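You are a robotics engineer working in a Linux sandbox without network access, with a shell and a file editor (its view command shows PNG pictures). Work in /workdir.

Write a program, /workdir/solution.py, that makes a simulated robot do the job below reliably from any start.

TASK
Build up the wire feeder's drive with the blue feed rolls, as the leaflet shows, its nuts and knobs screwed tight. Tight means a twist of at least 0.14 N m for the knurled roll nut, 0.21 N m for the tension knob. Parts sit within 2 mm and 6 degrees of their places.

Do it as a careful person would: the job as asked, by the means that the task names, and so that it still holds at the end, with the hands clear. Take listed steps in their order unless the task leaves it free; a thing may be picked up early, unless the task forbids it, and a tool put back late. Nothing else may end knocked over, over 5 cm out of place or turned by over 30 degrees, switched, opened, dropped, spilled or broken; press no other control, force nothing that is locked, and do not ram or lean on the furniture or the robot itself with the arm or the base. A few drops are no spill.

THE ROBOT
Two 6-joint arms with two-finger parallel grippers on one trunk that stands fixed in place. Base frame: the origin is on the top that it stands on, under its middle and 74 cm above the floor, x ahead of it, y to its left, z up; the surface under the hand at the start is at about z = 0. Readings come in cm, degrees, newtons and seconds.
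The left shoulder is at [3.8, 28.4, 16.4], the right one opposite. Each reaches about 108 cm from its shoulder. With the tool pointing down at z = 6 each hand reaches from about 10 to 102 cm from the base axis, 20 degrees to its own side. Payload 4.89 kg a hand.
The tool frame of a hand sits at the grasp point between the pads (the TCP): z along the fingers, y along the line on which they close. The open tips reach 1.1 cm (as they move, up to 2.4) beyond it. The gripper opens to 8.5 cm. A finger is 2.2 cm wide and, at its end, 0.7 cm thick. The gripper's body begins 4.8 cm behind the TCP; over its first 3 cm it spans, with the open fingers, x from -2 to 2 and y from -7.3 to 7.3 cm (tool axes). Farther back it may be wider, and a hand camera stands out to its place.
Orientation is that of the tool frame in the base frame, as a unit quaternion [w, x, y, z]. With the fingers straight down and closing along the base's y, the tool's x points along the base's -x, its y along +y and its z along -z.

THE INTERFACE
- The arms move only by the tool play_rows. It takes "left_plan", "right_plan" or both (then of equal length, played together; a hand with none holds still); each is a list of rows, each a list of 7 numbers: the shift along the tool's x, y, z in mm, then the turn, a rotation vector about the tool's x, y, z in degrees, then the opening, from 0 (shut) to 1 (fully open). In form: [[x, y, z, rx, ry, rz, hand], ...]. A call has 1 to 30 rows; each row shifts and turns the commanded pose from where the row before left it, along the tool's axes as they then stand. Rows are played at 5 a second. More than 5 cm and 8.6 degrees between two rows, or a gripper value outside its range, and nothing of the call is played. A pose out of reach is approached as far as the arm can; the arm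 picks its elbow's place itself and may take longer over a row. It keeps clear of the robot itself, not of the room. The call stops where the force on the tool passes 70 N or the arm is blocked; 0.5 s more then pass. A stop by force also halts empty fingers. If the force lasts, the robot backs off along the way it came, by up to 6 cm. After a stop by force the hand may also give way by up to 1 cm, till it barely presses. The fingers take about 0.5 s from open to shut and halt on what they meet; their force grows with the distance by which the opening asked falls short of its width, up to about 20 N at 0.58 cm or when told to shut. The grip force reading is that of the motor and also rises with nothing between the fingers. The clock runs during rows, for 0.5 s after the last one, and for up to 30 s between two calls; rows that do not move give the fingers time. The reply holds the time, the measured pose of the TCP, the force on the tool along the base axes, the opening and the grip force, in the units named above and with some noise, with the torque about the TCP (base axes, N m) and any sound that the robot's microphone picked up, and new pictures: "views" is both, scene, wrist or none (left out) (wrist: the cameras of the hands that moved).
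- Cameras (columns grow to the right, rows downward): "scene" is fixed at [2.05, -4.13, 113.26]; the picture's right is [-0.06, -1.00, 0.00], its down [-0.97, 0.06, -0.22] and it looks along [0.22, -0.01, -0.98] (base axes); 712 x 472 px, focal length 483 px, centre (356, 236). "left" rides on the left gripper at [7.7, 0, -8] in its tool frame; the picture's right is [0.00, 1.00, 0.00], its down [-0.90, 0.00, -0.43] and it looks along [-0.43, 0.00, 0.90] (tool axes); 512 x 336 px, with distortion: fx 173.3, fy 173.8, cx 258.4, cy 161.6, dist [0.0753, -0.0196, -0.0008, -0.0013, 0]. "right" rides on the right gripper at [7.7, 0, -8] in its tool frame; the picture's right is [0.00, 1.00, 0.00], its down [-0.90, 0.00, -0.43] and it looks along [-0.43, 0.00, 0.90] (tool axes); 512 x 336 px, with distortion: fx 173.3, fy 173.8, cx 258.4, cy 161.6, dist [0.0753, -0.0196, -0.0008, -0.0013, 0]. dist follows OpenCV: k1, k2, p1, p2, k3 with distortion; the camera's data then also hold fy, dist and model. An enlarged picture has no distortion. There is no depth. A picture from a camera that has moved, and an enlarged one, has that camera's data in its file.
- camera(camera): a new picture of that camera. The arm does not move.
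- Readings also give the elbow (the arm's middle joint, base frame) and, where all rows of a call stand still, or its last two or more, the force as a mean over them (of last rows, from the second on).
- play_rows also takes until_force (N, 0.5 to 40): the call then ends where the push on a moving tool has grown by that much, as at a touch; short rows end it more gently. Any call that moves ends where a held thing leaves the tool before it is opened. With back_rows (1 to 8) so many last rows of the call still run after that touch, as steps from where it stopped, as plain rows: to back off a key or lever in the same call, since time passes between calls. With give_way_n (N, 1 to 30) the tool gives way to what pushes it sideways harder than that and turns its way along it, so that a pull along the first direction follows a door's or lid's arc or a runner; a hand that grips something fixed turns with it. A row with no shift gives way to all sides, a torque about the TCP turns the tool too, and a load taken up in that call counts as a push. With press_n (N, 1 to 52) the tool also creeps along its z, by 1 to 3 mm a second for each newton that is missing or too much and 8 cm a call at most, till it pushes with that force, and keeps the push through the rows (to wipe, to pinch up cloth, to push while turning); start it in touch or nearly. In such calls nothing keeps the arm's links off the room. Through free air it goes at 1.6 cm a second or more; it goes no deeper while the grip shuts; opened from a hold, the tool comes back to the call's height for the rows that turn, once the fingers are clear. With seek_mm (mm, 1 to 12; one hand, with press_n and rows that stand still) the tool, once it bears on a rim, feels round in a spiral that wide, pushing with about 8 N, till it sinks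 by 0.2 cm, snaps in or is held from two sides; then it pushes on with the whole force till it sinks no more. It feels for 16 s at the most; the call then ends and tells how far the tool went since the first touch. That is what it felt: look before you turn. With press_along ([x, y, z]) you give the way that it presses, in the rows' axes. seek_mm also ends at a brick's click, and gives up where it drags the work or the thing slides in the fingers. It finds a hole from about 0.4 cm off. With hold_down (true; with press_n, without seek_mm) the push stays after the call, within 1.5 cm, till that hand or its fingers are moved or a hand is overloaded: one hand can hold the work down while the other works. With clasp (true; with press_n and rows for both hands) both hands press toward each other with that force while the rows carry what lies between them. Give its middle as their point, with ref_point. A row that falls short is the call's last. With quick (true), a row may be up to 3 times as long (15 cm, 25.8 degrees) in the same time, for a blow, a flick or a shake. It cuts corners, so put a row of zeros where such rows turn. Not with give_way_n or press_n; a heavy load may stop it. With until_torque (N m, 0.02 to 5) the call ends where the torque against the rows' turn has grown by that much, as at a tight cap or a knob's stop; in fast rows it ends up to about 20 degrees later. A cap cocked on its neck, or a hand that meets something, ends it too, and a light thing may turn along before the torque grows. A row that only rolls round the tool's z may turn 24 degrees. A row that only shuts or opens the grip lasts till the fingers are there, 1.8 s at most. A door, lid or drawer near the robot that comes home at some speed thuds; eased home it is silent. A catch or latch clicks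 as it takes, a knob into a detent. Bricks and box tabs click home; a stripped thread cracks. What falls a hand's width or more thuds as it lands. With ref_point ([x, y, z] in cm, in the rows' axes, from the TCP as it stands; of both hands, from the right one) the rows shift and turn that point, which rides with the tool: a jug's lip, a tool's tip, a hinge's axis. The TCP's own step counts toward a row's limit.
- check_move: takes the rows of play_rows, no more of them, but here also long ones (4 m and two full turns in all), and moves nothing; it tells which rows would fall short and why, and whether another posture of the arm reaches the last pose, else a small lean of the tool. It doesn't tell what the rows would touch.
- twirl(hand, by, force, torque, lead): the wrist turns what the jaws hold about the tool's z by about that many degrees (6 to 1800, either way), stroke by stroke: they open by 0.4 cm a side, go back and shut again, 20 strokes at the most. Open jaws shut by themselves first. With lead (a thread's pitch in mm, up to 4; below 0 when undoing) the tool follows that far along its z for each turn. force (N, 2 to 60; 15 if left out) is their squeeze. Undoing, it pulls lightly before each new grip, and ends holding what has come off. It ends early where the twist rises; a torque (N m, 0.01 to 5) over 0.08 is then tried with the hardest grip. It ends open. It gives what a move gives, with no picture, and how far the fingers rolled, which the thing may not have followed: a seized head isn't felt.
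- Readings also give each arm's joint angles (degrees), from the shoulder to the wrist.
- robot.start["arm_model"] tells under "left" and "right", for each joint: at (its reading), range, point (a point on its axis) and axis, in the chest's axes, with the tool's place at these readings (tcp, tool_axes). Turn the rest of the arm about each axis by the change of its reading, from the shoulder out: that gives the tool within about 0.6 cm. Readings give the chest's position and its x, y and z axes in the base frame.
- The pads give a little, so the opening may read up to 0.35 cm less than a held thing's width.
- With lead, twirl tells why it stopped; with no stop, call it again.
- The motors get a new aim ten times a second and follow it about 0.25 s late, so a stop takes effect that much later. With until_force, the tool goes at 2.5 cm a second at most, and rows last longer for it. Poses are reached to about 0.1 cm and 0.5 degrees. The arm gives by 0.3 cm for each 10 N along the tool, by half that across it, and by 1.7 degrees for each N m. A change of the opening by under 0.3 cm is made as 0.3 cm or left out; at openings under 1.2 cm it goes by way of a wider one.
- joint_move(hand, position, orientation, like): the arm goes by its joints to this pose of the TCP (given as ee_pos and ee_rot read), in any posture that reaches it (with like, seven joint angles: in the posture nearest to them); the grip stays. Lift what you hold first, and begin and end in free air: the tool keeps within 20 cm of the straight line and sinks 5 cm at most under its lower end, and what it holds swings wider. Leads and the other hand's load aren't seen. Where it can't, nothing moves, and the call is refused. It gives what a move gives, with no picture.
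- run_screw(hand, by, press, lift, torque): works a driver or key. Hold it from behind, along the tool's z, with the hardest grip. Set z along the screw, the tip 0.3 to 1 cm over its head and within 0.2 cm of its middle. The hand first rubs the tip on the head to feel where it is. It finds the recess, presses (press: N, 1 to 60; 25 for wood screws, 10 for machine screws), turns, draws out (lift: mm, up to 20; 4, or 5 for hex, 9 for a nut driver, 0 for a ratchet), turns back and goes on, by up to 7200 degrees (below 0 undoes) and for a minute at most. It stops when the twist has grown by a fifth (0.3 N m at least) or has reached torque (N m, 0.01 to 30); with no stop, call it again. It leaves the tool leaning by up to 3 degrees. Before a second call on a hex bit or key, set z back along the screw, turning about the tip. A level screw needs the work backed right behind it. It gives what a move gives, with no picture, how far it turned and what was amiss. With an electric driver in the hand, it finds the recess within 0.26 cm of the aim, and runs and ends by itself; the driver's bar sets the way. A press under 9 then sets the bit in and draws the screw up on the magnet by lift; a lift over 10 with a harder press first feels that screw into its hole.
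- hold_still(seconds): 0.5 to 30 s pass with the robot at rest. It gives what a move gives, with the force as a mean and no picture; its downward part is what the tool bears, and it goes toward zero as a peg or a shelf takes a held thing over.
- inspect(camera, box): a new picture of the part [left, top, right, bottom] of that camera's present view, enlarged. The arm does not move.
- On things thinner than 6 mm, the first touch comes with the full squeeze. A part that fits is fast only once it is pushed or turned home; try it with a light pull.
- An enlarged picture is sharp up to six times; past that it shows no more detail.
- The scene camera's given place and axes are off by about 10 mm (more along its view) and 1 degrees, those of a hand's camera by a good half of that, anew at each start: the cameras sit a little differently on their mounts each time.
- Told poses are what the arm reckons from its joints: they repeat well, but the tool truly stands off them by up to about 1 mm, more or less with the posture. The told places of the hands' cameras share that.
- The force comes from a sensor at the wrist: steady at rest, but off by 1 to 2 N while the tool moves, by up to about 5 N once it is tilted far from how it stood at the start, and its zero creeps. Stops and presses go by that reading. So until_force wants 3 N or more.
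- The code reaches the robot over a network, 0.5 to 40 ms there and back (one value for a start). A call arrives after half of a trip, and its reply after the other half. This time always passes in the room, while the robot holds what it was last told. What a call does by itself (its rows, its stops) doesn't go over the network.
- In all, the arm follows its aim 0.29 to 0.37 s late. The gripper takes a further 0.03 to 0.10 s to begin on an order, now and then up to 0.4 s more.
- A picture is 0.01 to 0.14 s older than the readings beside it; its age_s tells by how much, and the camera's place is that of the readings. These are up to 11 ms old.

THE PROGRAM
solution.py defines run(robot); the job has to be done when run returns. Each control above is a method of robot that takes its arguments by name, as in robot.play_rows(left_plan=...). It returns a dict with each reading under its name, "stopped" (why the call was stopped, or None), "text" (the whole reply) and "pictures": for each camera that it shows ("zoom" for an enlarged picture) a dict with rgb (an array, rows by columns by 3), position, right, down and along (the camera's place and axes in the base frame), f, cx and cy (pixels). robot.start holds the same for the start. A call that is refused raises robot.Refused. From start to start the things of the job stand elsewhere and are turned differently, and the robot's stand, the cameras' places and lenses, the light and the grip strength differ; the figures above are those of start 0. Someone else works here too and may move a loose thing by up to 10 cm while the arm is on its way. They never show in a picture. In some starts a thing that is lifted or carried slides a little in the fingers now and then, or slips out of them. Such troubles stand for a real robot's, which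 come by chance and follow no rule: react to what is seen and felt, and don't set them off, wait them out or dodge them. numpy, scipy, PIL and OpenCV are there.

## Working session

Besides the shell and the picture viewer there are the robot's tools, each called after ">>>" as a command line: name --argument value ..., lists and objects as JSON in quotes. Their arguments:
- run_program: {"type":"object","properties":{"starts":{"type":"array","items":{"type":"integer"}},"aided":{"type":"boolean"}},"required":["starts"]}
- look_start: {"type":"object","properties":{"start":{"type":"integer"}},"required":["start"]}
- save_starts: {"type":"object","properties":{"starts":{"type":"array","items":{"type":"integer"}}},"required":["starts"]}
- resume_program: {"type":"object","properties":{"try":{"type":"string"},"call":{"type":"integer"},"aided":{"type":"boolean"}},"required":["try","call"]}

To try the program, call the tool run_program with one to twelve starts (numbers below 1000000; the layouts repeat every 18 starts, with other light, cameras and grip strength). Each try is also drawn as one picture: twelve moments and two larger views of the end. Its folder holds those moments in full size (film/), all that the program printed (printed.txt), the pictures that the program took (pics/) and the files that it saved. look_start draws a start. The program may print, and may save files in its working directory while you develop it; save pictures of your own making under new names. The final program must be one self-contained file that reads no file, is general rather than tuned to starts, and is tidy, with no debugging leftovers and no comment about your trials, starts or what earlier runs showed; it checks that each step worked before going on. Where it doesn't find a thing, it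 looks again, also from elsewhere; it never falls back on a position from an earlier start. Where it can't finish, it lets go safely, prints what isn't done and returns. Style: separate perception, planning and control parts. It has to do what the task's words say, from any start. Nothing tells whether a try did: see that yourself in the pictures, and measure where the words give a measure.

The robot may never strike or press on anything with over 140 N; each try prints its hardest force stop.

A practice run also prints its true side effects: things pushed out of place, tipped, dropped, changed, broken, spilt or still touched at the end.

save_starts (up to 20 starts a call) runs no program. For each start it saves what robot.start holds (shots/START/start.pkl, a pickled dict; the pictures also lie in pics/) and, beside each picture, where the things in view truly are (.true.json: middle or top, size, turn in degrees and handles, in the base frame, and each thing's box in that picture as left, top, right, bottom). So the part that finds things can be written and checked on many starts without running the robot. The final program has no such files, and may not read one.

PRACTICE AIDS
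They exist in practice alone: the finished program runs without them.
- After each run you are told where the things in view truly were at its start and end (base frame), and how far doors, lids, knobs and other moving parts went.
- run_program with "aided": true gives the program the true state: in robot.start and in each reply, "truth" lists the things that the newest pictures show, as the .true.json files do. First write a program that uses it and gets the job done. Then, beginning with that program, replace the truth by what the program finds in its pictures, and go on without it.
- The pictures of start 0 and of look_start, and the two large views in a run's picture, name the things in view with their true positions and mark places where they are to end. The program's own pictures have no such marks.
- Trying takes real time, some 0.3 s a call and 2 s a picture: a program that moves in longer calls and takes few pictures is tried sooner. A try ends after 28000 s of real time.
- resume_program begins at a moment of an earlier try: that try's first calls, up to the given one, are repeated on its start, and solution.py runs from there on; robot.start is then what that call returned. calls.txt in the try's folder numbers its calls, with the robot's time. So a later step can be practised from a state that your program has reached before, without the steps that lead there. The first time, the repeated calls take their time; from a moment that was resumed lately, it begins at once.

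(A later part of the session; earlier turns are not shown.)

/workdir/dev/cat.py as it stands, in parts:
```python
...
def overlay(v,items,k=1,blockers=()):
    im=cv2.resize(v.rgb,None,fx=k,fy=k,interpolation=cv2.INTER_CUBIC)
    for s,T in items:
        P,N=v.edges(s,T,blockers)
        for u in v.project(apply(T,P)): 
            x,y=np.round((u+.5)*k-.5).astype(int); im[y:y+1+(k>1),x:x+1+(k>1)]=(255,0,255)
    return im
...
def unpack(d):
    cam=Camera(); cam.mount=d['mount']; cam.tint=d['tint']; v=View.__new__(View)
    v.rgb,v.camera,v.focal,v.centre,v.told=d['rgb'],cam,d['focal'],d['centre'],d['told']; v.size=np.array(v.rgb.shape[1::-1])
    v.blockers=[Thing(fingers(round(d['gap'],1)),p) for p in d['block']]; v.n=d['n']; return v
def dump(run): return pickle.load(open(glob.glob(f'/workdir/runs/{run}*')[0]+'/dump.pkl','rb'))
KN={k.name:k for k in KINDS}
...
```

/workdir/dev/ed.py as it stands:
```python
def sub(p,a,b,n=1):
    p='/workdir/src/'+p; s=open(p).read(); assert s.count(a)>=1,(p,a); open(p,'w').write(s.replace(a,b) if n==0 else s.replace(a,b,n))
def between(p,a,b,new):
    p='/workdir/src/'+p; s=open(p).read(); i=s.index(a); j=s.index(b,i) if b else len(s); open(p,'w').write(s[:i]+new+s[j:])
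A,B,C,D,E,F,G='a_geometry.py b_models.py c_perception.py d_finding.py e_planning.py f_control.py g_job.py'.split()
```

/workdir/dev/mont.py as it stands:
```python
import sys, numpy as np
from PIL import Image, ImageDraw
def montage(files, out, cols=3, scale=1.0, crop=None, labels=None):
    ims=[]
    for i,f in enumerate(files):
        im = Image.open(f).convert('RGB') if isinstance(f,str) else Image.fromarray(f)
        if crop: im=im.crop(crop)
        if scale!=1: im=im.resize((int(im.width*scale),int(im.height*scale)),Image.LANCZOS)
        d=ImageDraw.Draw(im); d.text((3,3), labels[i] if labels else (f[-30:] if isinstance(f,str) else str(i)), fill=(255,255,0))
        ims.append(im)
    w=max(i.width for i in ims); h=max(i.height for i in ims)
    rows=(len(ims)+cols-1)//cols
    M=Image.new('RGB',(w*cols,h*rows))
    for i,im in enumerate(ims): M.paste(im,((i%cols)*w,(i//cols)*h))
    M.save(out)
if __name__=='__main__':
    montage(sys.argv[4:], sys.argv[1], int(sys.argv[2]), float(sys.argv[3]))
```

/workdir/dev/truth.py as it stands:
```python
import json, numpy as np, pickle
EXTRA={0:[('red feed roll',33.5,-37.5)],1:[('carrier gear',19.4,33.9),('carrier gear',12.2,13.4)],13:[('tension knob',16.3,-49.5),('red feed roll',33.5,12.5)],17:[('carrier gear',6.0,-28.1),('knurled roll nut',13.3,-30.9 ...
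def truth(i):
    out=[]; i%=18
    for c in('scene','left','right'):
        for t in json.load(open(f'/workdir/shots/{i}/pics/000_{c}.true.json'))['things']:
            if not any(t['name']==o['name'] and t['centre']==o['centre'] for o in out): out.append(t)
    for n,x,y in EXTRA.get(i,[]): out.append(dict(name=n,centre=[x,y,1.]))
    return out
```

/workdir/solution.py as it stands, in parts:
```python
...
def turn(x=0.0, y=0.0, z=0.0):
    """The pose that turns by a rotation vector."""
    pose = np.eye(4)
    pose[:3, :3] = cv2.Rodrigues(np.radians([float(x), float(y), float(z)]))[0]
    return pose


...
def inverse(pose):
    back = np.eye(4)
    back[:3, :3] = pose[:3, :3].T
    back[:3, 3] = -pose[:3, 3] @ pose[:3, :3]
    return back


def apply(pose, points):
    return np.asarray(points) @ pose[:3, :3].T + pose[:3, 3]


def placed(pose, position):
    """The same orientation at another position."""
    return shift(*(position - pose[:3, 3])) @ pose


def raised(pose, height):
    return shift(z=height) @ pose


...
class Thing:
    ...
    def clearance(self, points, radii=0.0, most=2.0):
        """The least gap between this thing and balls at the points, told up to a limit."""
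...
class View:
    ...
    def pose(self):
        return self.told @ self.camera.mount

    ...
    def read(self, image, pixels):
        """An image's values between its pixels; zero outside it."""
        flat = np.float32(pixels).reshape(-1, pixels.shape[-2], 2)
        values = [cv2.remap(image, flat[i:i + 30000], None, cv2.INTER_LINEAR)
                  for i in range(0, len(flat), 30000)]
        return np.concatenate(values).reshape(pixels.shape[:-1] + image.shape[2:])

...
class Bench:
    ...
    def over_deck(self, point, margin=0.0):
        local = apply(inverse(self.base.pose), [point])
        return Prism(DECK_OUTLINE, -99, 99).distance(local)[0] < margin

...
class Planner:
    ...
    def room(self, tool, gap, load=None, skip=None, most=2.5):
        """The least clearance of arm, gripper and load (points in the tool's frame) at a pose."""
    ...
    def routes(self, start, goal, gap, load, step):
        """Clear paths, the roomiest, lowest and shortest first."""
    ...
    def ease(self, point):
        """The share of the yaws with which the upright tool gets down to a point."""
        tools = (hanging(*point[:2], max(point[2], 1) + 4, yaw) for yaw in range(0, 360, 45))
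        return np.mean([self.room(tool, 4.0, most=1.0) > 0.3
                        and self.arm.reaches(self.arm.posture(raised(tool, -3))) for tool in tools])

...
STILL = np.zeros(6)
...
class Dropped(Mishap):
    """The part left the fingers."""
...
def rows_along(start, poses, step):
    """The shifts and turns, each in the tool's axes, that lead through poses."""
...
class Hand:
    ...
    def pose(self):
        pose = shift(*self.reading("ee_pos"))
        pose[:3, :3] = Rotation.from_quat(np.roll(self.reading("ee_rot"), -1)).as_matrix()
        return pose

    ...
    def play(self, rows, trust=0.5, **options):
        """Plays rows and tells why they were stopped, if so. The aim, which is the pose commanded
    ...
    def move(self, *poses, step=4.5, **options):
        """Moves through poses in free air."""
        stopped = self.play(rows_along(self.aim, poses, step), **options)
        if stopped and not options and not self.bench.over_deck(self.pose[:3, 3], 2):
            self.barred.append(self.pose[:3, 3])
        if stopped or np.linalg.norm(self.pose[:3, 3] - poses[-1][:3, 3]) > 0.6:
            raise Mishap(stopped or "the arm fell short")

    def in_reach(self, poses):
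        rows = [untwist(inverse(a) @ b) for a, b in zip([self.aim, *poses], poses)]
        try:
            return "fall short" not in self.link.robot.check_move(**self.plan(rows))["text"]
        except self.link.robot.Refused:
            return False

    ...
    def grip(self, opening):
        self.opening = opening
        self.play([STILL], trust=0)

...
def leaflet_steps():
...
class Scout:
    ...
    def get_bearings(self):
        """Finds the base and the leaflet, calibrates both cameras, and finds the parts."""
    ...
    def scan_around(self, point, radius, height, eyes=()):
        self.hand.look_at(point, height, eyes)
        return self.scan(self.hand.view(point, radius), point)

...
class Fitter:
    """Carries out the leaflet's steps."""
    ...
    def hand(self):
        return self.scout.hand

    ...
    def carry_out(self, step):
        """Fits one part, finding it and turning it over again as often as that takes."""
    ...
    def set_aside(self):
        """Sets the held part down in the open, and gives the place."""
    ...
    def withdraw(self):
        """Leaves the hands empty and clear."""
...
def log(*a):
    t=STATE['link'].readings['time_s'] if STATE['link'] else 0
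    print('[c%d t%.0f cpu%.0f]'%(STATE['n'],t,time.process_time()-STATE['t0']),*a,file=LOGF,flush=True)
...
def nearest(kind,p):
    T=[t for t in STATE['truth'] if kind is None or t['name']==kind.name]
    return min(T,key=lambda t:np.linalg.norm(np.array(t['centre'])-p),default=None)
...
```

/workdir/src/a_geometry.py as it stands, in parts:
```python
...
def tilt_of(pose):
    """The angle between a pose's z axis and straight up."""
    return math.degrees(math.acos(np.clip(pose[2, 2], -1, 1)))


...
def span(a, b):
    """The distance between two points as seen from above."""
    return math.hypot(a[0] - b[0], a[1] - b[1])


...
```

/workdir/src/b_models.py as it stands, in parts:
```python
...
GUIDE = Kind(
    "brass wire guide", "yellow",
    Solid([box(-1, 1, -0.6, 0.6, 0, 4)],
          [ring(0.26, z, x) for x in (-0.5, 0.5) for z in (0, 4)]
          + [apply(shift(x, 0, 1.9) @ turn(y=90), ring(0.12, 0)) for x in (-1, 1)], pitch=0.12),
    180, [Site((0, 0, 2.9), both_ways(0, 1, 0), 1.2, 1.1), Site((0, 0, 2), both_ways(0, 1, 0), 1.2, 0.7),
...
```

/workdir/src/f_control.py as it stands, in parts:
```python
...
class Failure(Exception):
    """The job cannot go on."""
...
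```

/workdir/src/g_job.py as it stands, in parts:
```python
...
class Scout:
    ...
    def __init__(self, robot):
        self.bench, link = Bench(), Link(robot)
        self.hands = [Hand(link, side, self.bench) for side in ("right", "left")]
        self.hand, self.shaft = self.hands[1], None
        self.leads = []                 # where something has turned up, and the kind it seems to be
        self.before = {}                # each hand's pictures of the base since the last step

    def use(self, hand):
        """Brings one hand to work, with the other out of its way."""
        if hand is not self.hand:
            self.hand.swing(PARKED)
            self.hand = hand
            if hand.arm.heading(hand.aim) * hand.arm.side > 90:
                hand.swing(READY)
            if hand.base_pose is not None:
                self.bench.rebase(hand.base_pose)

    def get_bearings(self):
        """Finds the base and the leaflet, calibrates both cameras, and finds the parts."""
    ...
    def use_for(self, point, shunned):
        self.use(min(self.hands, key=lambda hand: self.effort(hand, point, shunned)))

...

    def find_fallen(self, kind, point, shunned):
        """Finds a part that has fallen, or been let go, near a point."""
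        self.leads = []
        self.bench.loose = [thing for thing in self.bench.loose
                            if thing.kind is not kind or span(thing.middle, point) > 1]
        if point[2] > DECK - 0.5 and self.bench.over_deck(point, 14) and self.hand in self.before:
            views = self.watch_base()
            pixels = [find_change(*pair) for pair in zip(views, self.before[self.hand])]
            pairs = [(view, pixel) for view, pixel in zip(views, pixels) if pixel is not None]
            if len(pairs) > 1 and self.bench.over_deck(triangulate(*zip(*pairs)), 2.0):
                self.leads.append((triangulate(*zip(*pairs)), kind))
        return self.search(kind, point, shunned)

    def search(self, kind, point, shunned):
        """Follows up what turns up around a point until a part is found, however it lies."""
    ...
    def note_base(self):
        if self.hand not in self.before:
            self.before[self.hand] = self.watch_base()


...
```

```bash
cd /workdir && grep -n "MAP" runs/027_start11/log.txt | cut -c1-600; sed -n 1,52p runs/027_start11/log.txt | cut -c1-170; sed -n 112,124p runs/027_start11/log.txt | cut -c1-200
```

```text
32:[c115 t127 cpu15] MAP [('presarm', 35, -29), ('tensknob', 17, 16), ('redroll', 33, 18), ('blueroll', 43, -3), ('blueroll', 43, -25), ('carrgear', 13, -8), ('knurnut', 26, -29), ('knurnut', 34, -37), ('drivpini', 46, 18), ('knurnut', 46, 31), ('presarm', 59, 21), ('tensknob', 43, -43), ('brasguid', 16, -31), ('carrgear', 18, -40)]
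[c2 t2 cpu0] use right
[c18 t22 cpu1] leaflet [ 59.09 -11.21]
[c18 t22 cpu1] wall 72.5
[c39 t40 cpu4] cal (array([28.98, -9.87]), 0.16) [ 0.73  0.75 -0.14  0.12 -0.24  0.17]
[c39 t40 cpu4] shaft 0.0
[c43 t48 cpu5]   rec yellow [ 34.   -29.78] 0.72 pressure arm [0.06 0.15] px/cm 25
[c44 t48 cpu5]   rec red [16.63 16.01] 0.75 tension knob [0.   0.05] px/cm 30
[c45 t48 cpu5]   rec red [33.45 17.64] 0.84 red feed roll [-0.04  0.13] px/cm 25
[c46 t48 cpu5]   rec blue [43.02 -2.82] 0.82 blue feed roll [-0.02  0.18] px/cm 22
[c47 t48 cpu5]   rec blue [ 43.45 -24.72] 0.82 blue feed roll [0.07 0.13] px/cm 22
[c48 t48 cpu6]   rec pale [13.18 -7.34] 0.79 carrier gear [0.03 0.02] px/cm 32
[c49 t48 cpu6]   rec dark [ 25.75 -28.68] 0.66 knurled roll nut [0.09 0.13] px/cm 27
[c50 t48 cpu6]   REC! pale [ 33.46 -36.06] 0.58 knurled roll nut ('pressure arm', 7.4, 0) px/cm 25
[c51 t48 cpu6]   recLOW pale [45.56 17.71] 0.58 drive pinion [-0.05  0.17] px/cm 22
[c52 t48 cpu7]   rec dark [45.57 30.95] 0.72 knurled roll nut [-0.06  0.18] px/cm 22
[c53 t48 cpu7]   rec- pale [59.6  17.31] 0.20 knurled roll nut ('pressure arm', 3.7, 0) px/cm 20
[c57 t53 cpu8]   rec yellow [57.99 20.27] 0.73 pressure arm [0.05 0.2 ] px/cm 20
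[c61 t59 cpu8]   rec- pale [20.36 59.51] 0.08 carrier gear ('knurled roll nut', 38.2, 0) px/cm 24
[c62 t59 cpu8]   rec- dark [6.41 0.09] 0.24 knurled roll nut ('carrier gear', 10.1, 0) px/cm 23
[c66 t64 cpu8]   rec- dark [38.3  -9.64] 0.06 carrier gear ('blue feed roll', 8.2, 0) px/cm 29
[c70 t67 cpu9]   rec red [ 42.78 -43.13] 0.81 tension knob [0.06 0.11] px/cm 27
[c71 t67 cpu9]   rec- dark [ 38.28 -12.95] 0.13 drive pinion ('blue feed roll', 11.1, 0) px/cm 29
[c71 t67 cpu9] use left
[c95 t104 cpu12] cal (array([28.97, -9.97]), -0.14) [ 0.04 -0.02 -0.37 -0.03 -0.32 -0.08]
[c99 t109 cpu13]   rec yellow [ 16.1  -32.12] 0.84 brass wire guide [-0.06  0.05] px/cm 30
[c103 t112 cpu13]   rec pale [ 18.02 -39.41] 0.89 carrier gear [-0.05 -0.  ] px/cm 29
[c107 t118 cpu14]   rec- dark [ 6.48 -0.7 ] 0.22 knurled roll nut ('carrier gear', 9.5, 0) px/cm 23
[c111 t124 cpu14]   rec- dark [ 38.16 -12.72] 0.16 carrier gear ('blue feed roll', 10.9, 0) px/cm 29
[c112 t124 cpu14]   rec- dark [38.12 -5.37] 0.21 knurled roll nut ('blue feed roll', 5.5, 0) px/cm 28
[c115 t127 cpu15] leaflet [ 59.73 -10.78]
[c115 t127 cpu15] wall 73.0
[c115 t127 cpu15] MAP [('presarm', 35, -29), ('tensknob', 17, 16), ('redroll', 33, 18), ('blueroll', 43, -3), ('blueroll', 43, -25), ('carrgear', 13, -8), ('knurnut', 26,
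[c115 t127 cpu15] === STEP drive pinion
[c128 t137 cpu15]   rec pale [46.37 17.9 ] 1.02 drive pinion [0.02 0.03] px/cm 45
[c128 t137 cpu15] take drive pinion at [46.42 17.93  1.19] tilt 0 yaw 26.0 | true d[ 0.02  0.03 -0.01] tilt 0 yaw 146.0 lean 0 site 0 cost 0
[c137 t146 cpu16]   held gap 1.89 F 28.1 hold-nominal [-0.05 -0.01  0.01 -0.23  0.12 -0.13]
[c141 t151 cpu16]   slide 0.000 drive pinion at [ 26.62 -10.03   9.78] tilt 0 yaw 29.8 | true d[ 0.02 -0.03 -0.02] tilt 0 yaw 150.0
[c144 t153 cpu16]       ['until_force'] [26.49, -10.01, 8.49] [-0.2, 1.2, 5.5] [0.03, 0.07, 0.0] 1.89
[c145 t157 cpu16]       ['press_n'] [26.49, -10.01, 8.49] [-1.3, 2.3, 10.6] [0.05, 0.07, -0.01] 1.89
[c145 t158 cpu16]   home True [ 0.03 -0.05 -0.01] F [-1.3, 2.3, 10.6]
[c160 t168 cpu16]   confirm 0.71 [-0.03  0.04 -0.01] drive pinion at [26.47 -9.93  6.18] tilt 0 yaw -30.3 | true d[-0.03  0.07 -0.02] tilt 0 yaw 150.0
[c160 t168 cpu16] === STEP carrier gear
[c160 t168 cpu16] use right
[c178 t195 cpu17]   rec pale [12.93 -7.5 ] 1.08 carrier gear [0.02 0.06] px/cm 45
[c178 t195 cpu17] take carrier gear at [13.02 -7.54  1.31] tilt 0 yaw 2.0 | true d[0.02 0.06 0.01] tilt 0 yaw -148.0 lean 0 site 0 cost 0
[c187 t205 cpu17]   held gap 2.2 F 27.9 hold-nominal [ 0.02  0.    0.04  0.06 -0.1   0.21]
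[c191 t208 cpu18]   slide 0.000 carrier gear at [29.   -6.47 10.77] tilt 0 yaw 4.6 | true d[ 0.    0.13 -0.03] tilt 0 yaw -146.0
[c194 t210 cpu18]       ['until_force'] [28.97, -6.48, 8.84] [0.0, 0.4, 1.1] [-0.04, -0.08, 0.02] 2.2
[c195 t215 cpu18]       ['press_n'] [28.97, -6.48, 8.84] [-1.9, -1.3, 8.9] [-0.06, 0.0, 0.02] 2.2
[c195 t216 cpu18]   home True [-0.01 -0.02 -0.05] F [-1.9, -1.3, 8.9]
[c210 t227 cpu18]   confirm 0.81 [-0.02 -0.    0.11] carrier gear at [28.95 -6.48  6.42] tilt 0 yaw -114.9 | true d[-0.05  0.12  0.12] tilt 0 yaw -145.0
[c210 t227 cpu18] === STEP carrier gear
[c437 t480 cpu34]   thread True [ 0.   -0.02 -0.17] F [0.8, -1.1, -2.2]
[c479 t586 cpu34]   stroke stop roll 111 z 11.03
[c482 t591 cpu34]   tighten 0.21 zero 0.01 roll 102
[c497 t600 cpu34]   confirm 0.68 [-0.01  0.01 -0.04] knurled roll nut at [28.97 -6.57  8.52] tilt 0 yaw -12.2 | true d[-0.03  0.03 -0.08] tilt 0 yaw -141.0
[c497 t600 cpu34] === STEP knurled roll nut
[c497 t600 cpu34] use right
[c515 t628 cpu35]   rec yellow [ 33.76 -28.83] 0.78 pressure arm [-0.05  0.14] px/cm 37
[c516 t628 cpu35]   rec red [ 33.44 -37.38] 0.87 red feed roll [0.   0.14] px/cm 44
[c520 t630 cpu36]   rec yellow [ 33.78 -28.89] 0.80 pressure arm [-0.03  0.13] px/cm 37
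[c521 t630 cpu36]   rec red [ 33.45 -37.37] 0.86 red feed roll [0.01 0.1 ] px/cm 45
[c522 t630 cpu36]   rec red [ 42.82 -43.08] 0.66 tension knob [0.06 0.11] px/cm 42
[c526 t632 cpu37]   rec yellow [ 33.82 -29.1 ] 0.80 pressure arm [-0.02  0.13] px/cm 35
[c527 t632 cpu37]   rec red [ 33.55 -37.36] 0.92 red feed roll [0.03 0.13] px/cm 35
```

```bash
cd /workdir && cat > dev/drops.py <<'EOF'

# ---- dev harness: deliberate releases ----
MODE=open('/workdir/dev/mode.txt').read().split() if False else DROPMODE
RNG=np.random.default_rng(SEED)
def _release(hand,goal,share,tilt):
    gap,load=hand.load.grasp.site.width,apply(hand.load.pose,hand.load.kind.skin)
    path=next(hand.planner.routes(hand.aim,goal,gap,load,2.5))
    if MODE=='bench':
        ok=[i for i,p in enumerate(path) if hand.bench.base.clearance(np.r_[p[:2,3],0.5][None],0,20)>4 and hand.planner.ease(p[:3,3]*[1,1,0])>.3] or [0]
        k=ok[int(share*len(ok))]
    elif MODE=='deck':
        ok=[i for i,p in enumerate(path) if hand.bench.over_deck(p[:3,3],5)]
        k=ok[int(share*len(ok))]
    else: k=int(share*len(path))
    hand.move(path[0],step=2.5)
    poses=path[1:k+1]
    if tilt:
        for _ in range(20):
            a=RNG.uniform(0,360); p=placed(turn(*tilt*turn(z=a)[:3,0])@path[k],path[k][:3,3]+[0,0,1.5])
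            if hand.planner.room(p,gap+1,load)>.5 and hand.in_reach([p]): poses=poses+[p]; break
    rows=rows_along(hand.aim,poses,2.8) if poses else []
    n=len(rows) if tilt else max(0,len(rows)-3)
    hand.play(rows[:n]); kind=hand.load.kind; hand.load=None; hand.opening=gap+.9
    hand.play(rows[n:]+[STILL]); hand.grip(0)
    T=nearest(kind,hand.pose[:3,3]) if hand.link.robot.camera(camera=hand.side) else None
    log('DROP',kind.name,'at',hand.pose[:3,3],'tilt',tilt,'->',T and (T['centre'],T['tilt']))
    raise Dropped('released')
_fit=Fitter.fit
def _f(s,step,goal):
    if not getattr(step,'dropped',0) and RNG.random()<CHANCE:
        step.dropped=1; tool=goal@inverse(s.hand.load.pose)
        _release(s.hand,raised(tool,step.pin_top-goal[2,3]+1),RNG.random(),RNG.choice(TILTS))
    step.dropped=1
    if MODE=='bench':
        log('RECOVERED',step.kind.name); s.set_aside(); s.scout.scan_around(s.hand.pose[:3,3]*[1,1,0]+[0,0,1],11,13); return True
    return _fit(s,step,goal)
Fitter.fit=_f
if MODE=='bench':
    Fitter.confirm=lambda s,st:not isinstance(__import__('sys').exc_info()[1],Dropped)
    Fitter.seat_of=lambda s,st:s.bench.base.pose@st.seat
    def _work(s):
        s.scout.get_bearings()
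        for st in leaflet_steps():
            if ONLY and st.kind.name.split()[-1] not in ONLY: continue
            try: s.carry_out(st)
            except Failure as e: log('FAILURE',e); s.withdraw()
    Fitter.work=_work
    final=lambda r:None
EOF
cat > dev/build.py <<'EOF'
import glob,sys
s=''.join(open(f).read() for f in sorted(glob.glob('/workdir/src/[a-z]_*.py')))
for x in sys.argv[1:]: s+='\n\n'+(x if '=' in x else open('/workdir/dev/'+x+'.py').read())
compile(s,'solution.py','exec'); open('/workdir/solution.py','w').write(s); print(s.count('\n'),'lines')
EOF
sed -i "s/^MODE=open.*/MODE=DROPMODE/" dev/drops.py
cat > /tmp/v.py <<'EOF'
import sys; sys.path.insert(0,'/workdir/dev')
from cat import *
D=[d for d in dump('025_start9') if d[0]=='resolve']
for d in D: print(d[2],d[3],d[7][0],d[6] and (d[6]['centre'],d[6]['tilt']))
d=D[0]; V=[unpack(x) for x in d[1]]; k=KN[d[2]]
ims=[v.rgb for v in V]+[overlay(v,[(k.solid,d[7][1])]) for v in V]
cv2.imwrite('/workdir/out/a.png',np.vstack([np.hstack(ims[:3]),np.hstack(ims[3:])])[...,::-1])
EOF
python3 /tmp/v.py
```

```text
drive pinion [23.88 28.65  1.4 ] 0.3431862327885922 ([23.7, 28.7, 1.5], 123)
drive pinion [23.83 26.7   1.4 ] 0.19673876900099974 ([23.7, 28.7, 1.5], 123)
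drive pinion [33.31  4.78  1.4 ] 0.5677699253647607 ([23.7, 28.7, 1.5], 123)
drive pinion [33.04 -0.53  1.4 ] 0.521095534712162 ([23.7, 28.7, 1.5], 123)
drive pinion [33.11  0.67  1.4 ] 0.46909934925737656 ([23.7, 28.7, 1.5], 123)
drive pinion [33.16 -1.15  1.4 ] 0.4942767196024947 ([23.7, 28.7, 1.5], 123)
drive pinion [33.27 -3.17  1.4 ] 0.48197478985026615 ([23.7, 28.7, 1.5], 123)
drive pinion [33.23 -0.27  1.4 ] 0.5083708219976297 ([23.7, 28.7, 1.5], 123)
drive pinion [33.14  1.59  1.4 ] 0.49448802331596303 ([23.7, 28.7, 1.5], 123)
drive pinion [33.26 -0.62  1.4 ] 0.47839176888956436 ([23.7, 28.7, 1.5], 123)
drive pinion [33.31  0.37  1.4 ] 0.4886919362428623 ([23.7, 28.7, 1.5], 123)
drive pinion [33.05 -1.41  1.4 ] 0.36366738261404064 ([23.7, 28.7, 1.5], 123)
drive pinion [ 6.57 -0.88  1.4 ] 0.20633969333977822 ([23.7, 28.7, 1.5], 123)
drive pinion [24.27 27.17  1.4 ] 0.16617644039113472 ([23.7, 28.7, 1.5], 123)
drive pinion [33.22 -5.17  1.4 ] 0.5698732925663538 ([23.7, 28.7, 1.5], 123)
drive pinion [33.06 -2.69  1.4 ] 0.4925218258622492 ([23.7, 28.7, 1.5], 123)
drive pinion [33.12  0.56  1.4 ] 0.49717493616074204 ([23.7, 28.7, 1.5], 123)
```

View /workdir/out/a.png

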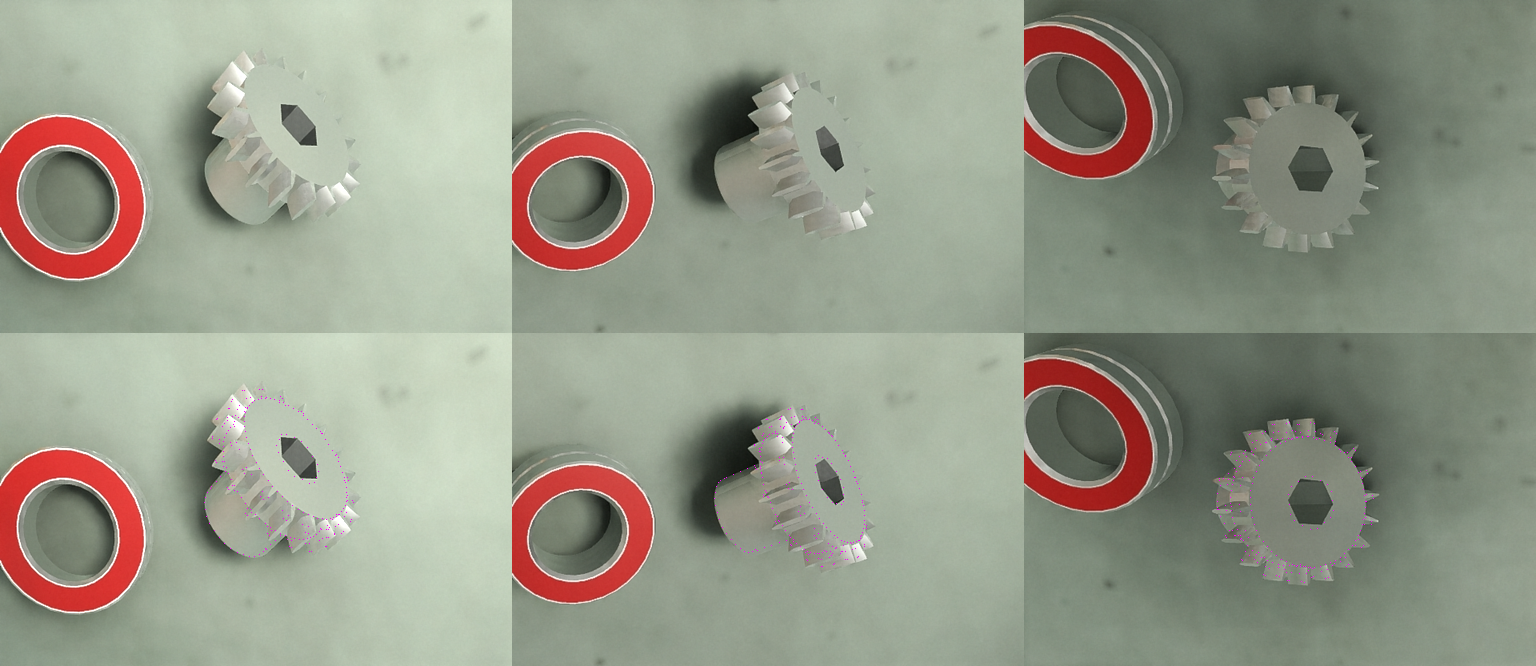

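```bash
cd /workdir && cat > dev/oracle.py <<'EOF'

_resolve=resolve
def resolve(views,kind,point,floor,blockers):
    s,pose=_resolve(views,kind,point,floor,blockers); m=apply(pose,kind.solid.middle); t=nearest(kind,m)
    ok=t and np.linalg.norm(m-t['centre'])<.6 and min(abs(tilt_of(pose)-t['tilt']),abs(180-tilt_of(pose)-t['tilt']) if kind.reversible or kind is GUIDE else 99)<10
    log('  oracle',bool(ok))
    if not ok and t and span(t['centre'],point)<2.5:
        STATE['miss']=STATE.get('miss',0)+1
        if STATE['miss']%2==0: raise Failure('oracle: wrong fit')
    return float(bool(ok)),pose
EOF
python3 - <<'EOF'
exec(open('dev/ed.py').read())
between(G,'''        self.leads = []
        expected = min''','    def find_fallen','''        self.leads = []
        while any(thing.kind is kind for thing in self.bench.loose):
            expected = min((thing for thing in self.bench.loose if thing.kind is kind), key=cost)
            self.use_for(expected.middle, shunned)
            self.note_base()
            for thing, view in self.scan_around(expected.middle, 11, 13).items():
                if thing.kind is kind and span(thing.middle, expected.middle) < 3:
                    return thing, [view]
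            if expected in self.bench.loose:
                self.bench.loose.remove(expected)
            self.missed[kind] = expected.middle
        return self.search(kind, self.missed.get(kind, seat), shunned)

''')
sub(G,'''        self.before = {}  ''','''        self.missed = {}                # where a part of a kind was last looked for in vain
        self.before = {}  ''')
EOF
python3 dev/build.py hooks oracle "DROPMODE='bench';SEED=None;CHANCE=1;TILTS=[0,25,45,55,60];ONLY=[]" drops
```

```text
2224 lines
```

>>> run_program --starts '[1,13]' --aided true

```text
start 1: the program ran to its end; ended at 1625 s after 1488 calls; force stops 0; side effects: none; picture: runs/028_start1/film.png
truly, at the start (base frame, cm): drive pinion middle [37.0, 44.5, 1.2], turned 77.0 degrees; brass wire guide middle [23.0, -16.6, 2.0], turned 103.0 degrees; blue feed roll middle [41.4, 23.1, 0.7], turned -77.0 degrees; pressure arm middle [43.2, -3.5, 1.5], turned -34.0 degrees; blue feed roll middle [14.1, -25.1, 0.7], turned 76.0 degrees; pressure arm middle [32.7, -25.0, 1.5], turned -96.0 degrees; knurled roll nut middle [20.8, 45.8, 0.9], turned 164.0 degrees; tension knob middle [44.0, 46.3, 1.3], turned 77.0 degrees; knurled roll nut middle [56.8, -12.8, 0.9], turned -73.0 degrees; tension knob middle [50.3, -30.7, 1.3], turned -103.0 degrees; feeder leaflet middle [61.5, 17.2, 13.3], turned -89.0 degrees; red feed roll middle [33.5, 37.5, 0.7], turned -90.0 degrees; red feed roll middle [33.5, -17.5, 0.7], turned -90.0 degrees
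truly, at the end (base frame, cm): drive pinion middle [39.0, 53.0, 1.2], turned -180.0 degrees; brass wire guide middle [42.0, -8.1, 0.6], turned 55.0 degrees; carrier gear middle [19.4, 33.9, 1.3], turned 18.0 degrees; blue feed roll middle [15.0, 20.1, 0.7], turned -55.0 degrees; pressure arm middle [33.0, -10.0, 1.5], turned -121.0 degrees; carrier gear middle [20.8, -9.9, 1.3], turned -150.0 degrees; blue feed roll middle [14.1, -25.1, 0.7], turned 76.0 degrees; pressure arm middle [32.7, -25.0, 1.5], turned -96.0 degrees; knurled roll nut middle [20.8, 45.8, 0.9], turned 164.0 degrees; tension knob middle [41.2, 29.9, 1.3], turned 89.0 degrees; knurled roll nut middle [45.1, -19.0, 0.9], turned 98.0 degrees; tension knob middle [50.3, -30.7, 1.3], turned -103.0 degrees; red feed roll middle [33.5, 37.5, 0.7], turned -90.0 degrees; feeder leaflet middle [61.5, 17.2, 13.3], turned -89.0 degrees
drive pinion: released
carrier gear: released
carrier gear: released
brass wire guide: released
brass wire guide: no way to take it
brass wire guide: no way to take it
brass wire guide: no way to take it
brass wire guide: no way to take it
brass wire guide: no way to take it
brass wire guide: no way to take it
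brass wire guide: no way to take it
brass wire guide: no way to take it
brass wire guide: no way to take it
brass wire guide: no way to take it
brass wire guide: no way to take it
blue feed roll: released
blue feed roll: released
knurled roll nut: the arm fell short
knurled roll nut: released
knurled roll nut: released
pressure arm: released
pressure arm: released
tension knob: released
tension knob: released
The drive is built up.

start 13: the program ran to its end; ended at 458 s after 447 calls; force stops 0; side effects: none; picture: runs/028_start13/film.png
truly, at the start (base frame, cm): drive pinion middle [37.6, 28.6, 1.2], turned 66.0 degrees; brass wire guide middle [10.3, -17.6, 2.0], turned -43.0 degrees; carrier gear middle [19.0, -9.2, 1.3], turned 174.0 degrees; blue feed roll middle [37.4, 19.1, 0.7], turned -100.0 degrees; pressure arm middle [50.2, 20.4, 1.5], turned 13.0 degrees; carrier gear middle [40.9, -47.8, 1.3], turned 117.0 degrees; blue feed roll middle [20.9, -19.2, 0.7], turned 52.0 degrees; pressure arm middle [18.4, -31.7, 1.5], turned -108.0 degrees; knurled roll nut middle [38.0, 5.7, 0.9], turned -144.0 degrees; tension knob middle [13.7, 11.1, 1.3], turned -34.0 degrees; knurled roll nut middle [26.1, -35.3, 0.9], turned -153.0 degrees; feeder leaflet middle [56.7, -13.6, 13.3], turned -93.0 degrees
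truly, at the end (base frame, cm): drive pinion middle [35.7, 16.0, 1.2], turned 73.0 degrees; brass wire guide middle [28.3, 26.8, 0.6], turned 85.0 degrees; carrier gear middle [24.0, 8.0, 1.3], turned 150.0 degrees; blue feed roll middle [37.6, 19.4, 0.7], turned -101.0 degrees; pressure arm middle [50.2, 20.4, 1.5], turned 13.0 degrees; carrier gear middle [40.9, -47.8, 1.3], turned 117.0 degrees; blue feed roll middle [20.9, -19.2, 0.7], turned 52.0 degrees; pressure arm middle [18.4, -31.7, 1.5], turned -108.0 degrees; knurled roll nut middle [38.0, 5.7, 0.9], turned -144.0 degrees; tension knob middle [13.7, 11.1, 1.3], turned -34.0 degrees; knurled roll nut middle [26.1, -35.3, 0.9], turned -153.0 degrees; tension knob middle [16.3, -49.5, 1.3], turned 110.0 degrees; red feed roll middle [33.5, 12.4, 0.7], turned -90.0 degrees
drive pinion: released
carrier gear: released
carrier gear: released
brass wire guide: no clear path
brass wire guide: the brass wire guide left the fingers
              ~^^^^^^^^
  File "solution.py", line 1942, in carry_out
    handling = self.take(part, sights, step)
  File "solution.py", line 1972, in take
    self.hand.take(part, handling.grasp, sights)
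    ~~~~~~~~~~~~~~^^^^^^^^^^^^^^^^^^^^^^^^^^^^^^
  File "solution.py", line 2095, in w
    r=f(*a,**k); fn(r,*a,**k); return r
  File "solution.py", line 2100, in w
    fn(*a,**k); return f(*a,**k)
    ~~^^^^^^^^
  File "solution.py", line 2117, in <lambda>
    before(Hand,'take',lambda s,p,g,v:log('take',err(p.kind,p.pose),'lean %.0f'%lean_of(p.pose@g.tool),'site',p.kind.sites.index(g.site),'cost %.0f'%g.cost))
                                                                                                              ~~~~~~~~~~~~~~~~~~^^^^^^^^
  File "<string>", line 14, in __eq__
ValueError: The truth value of an array with more than one element is ambiguous. Use a.any() or a.all()
```

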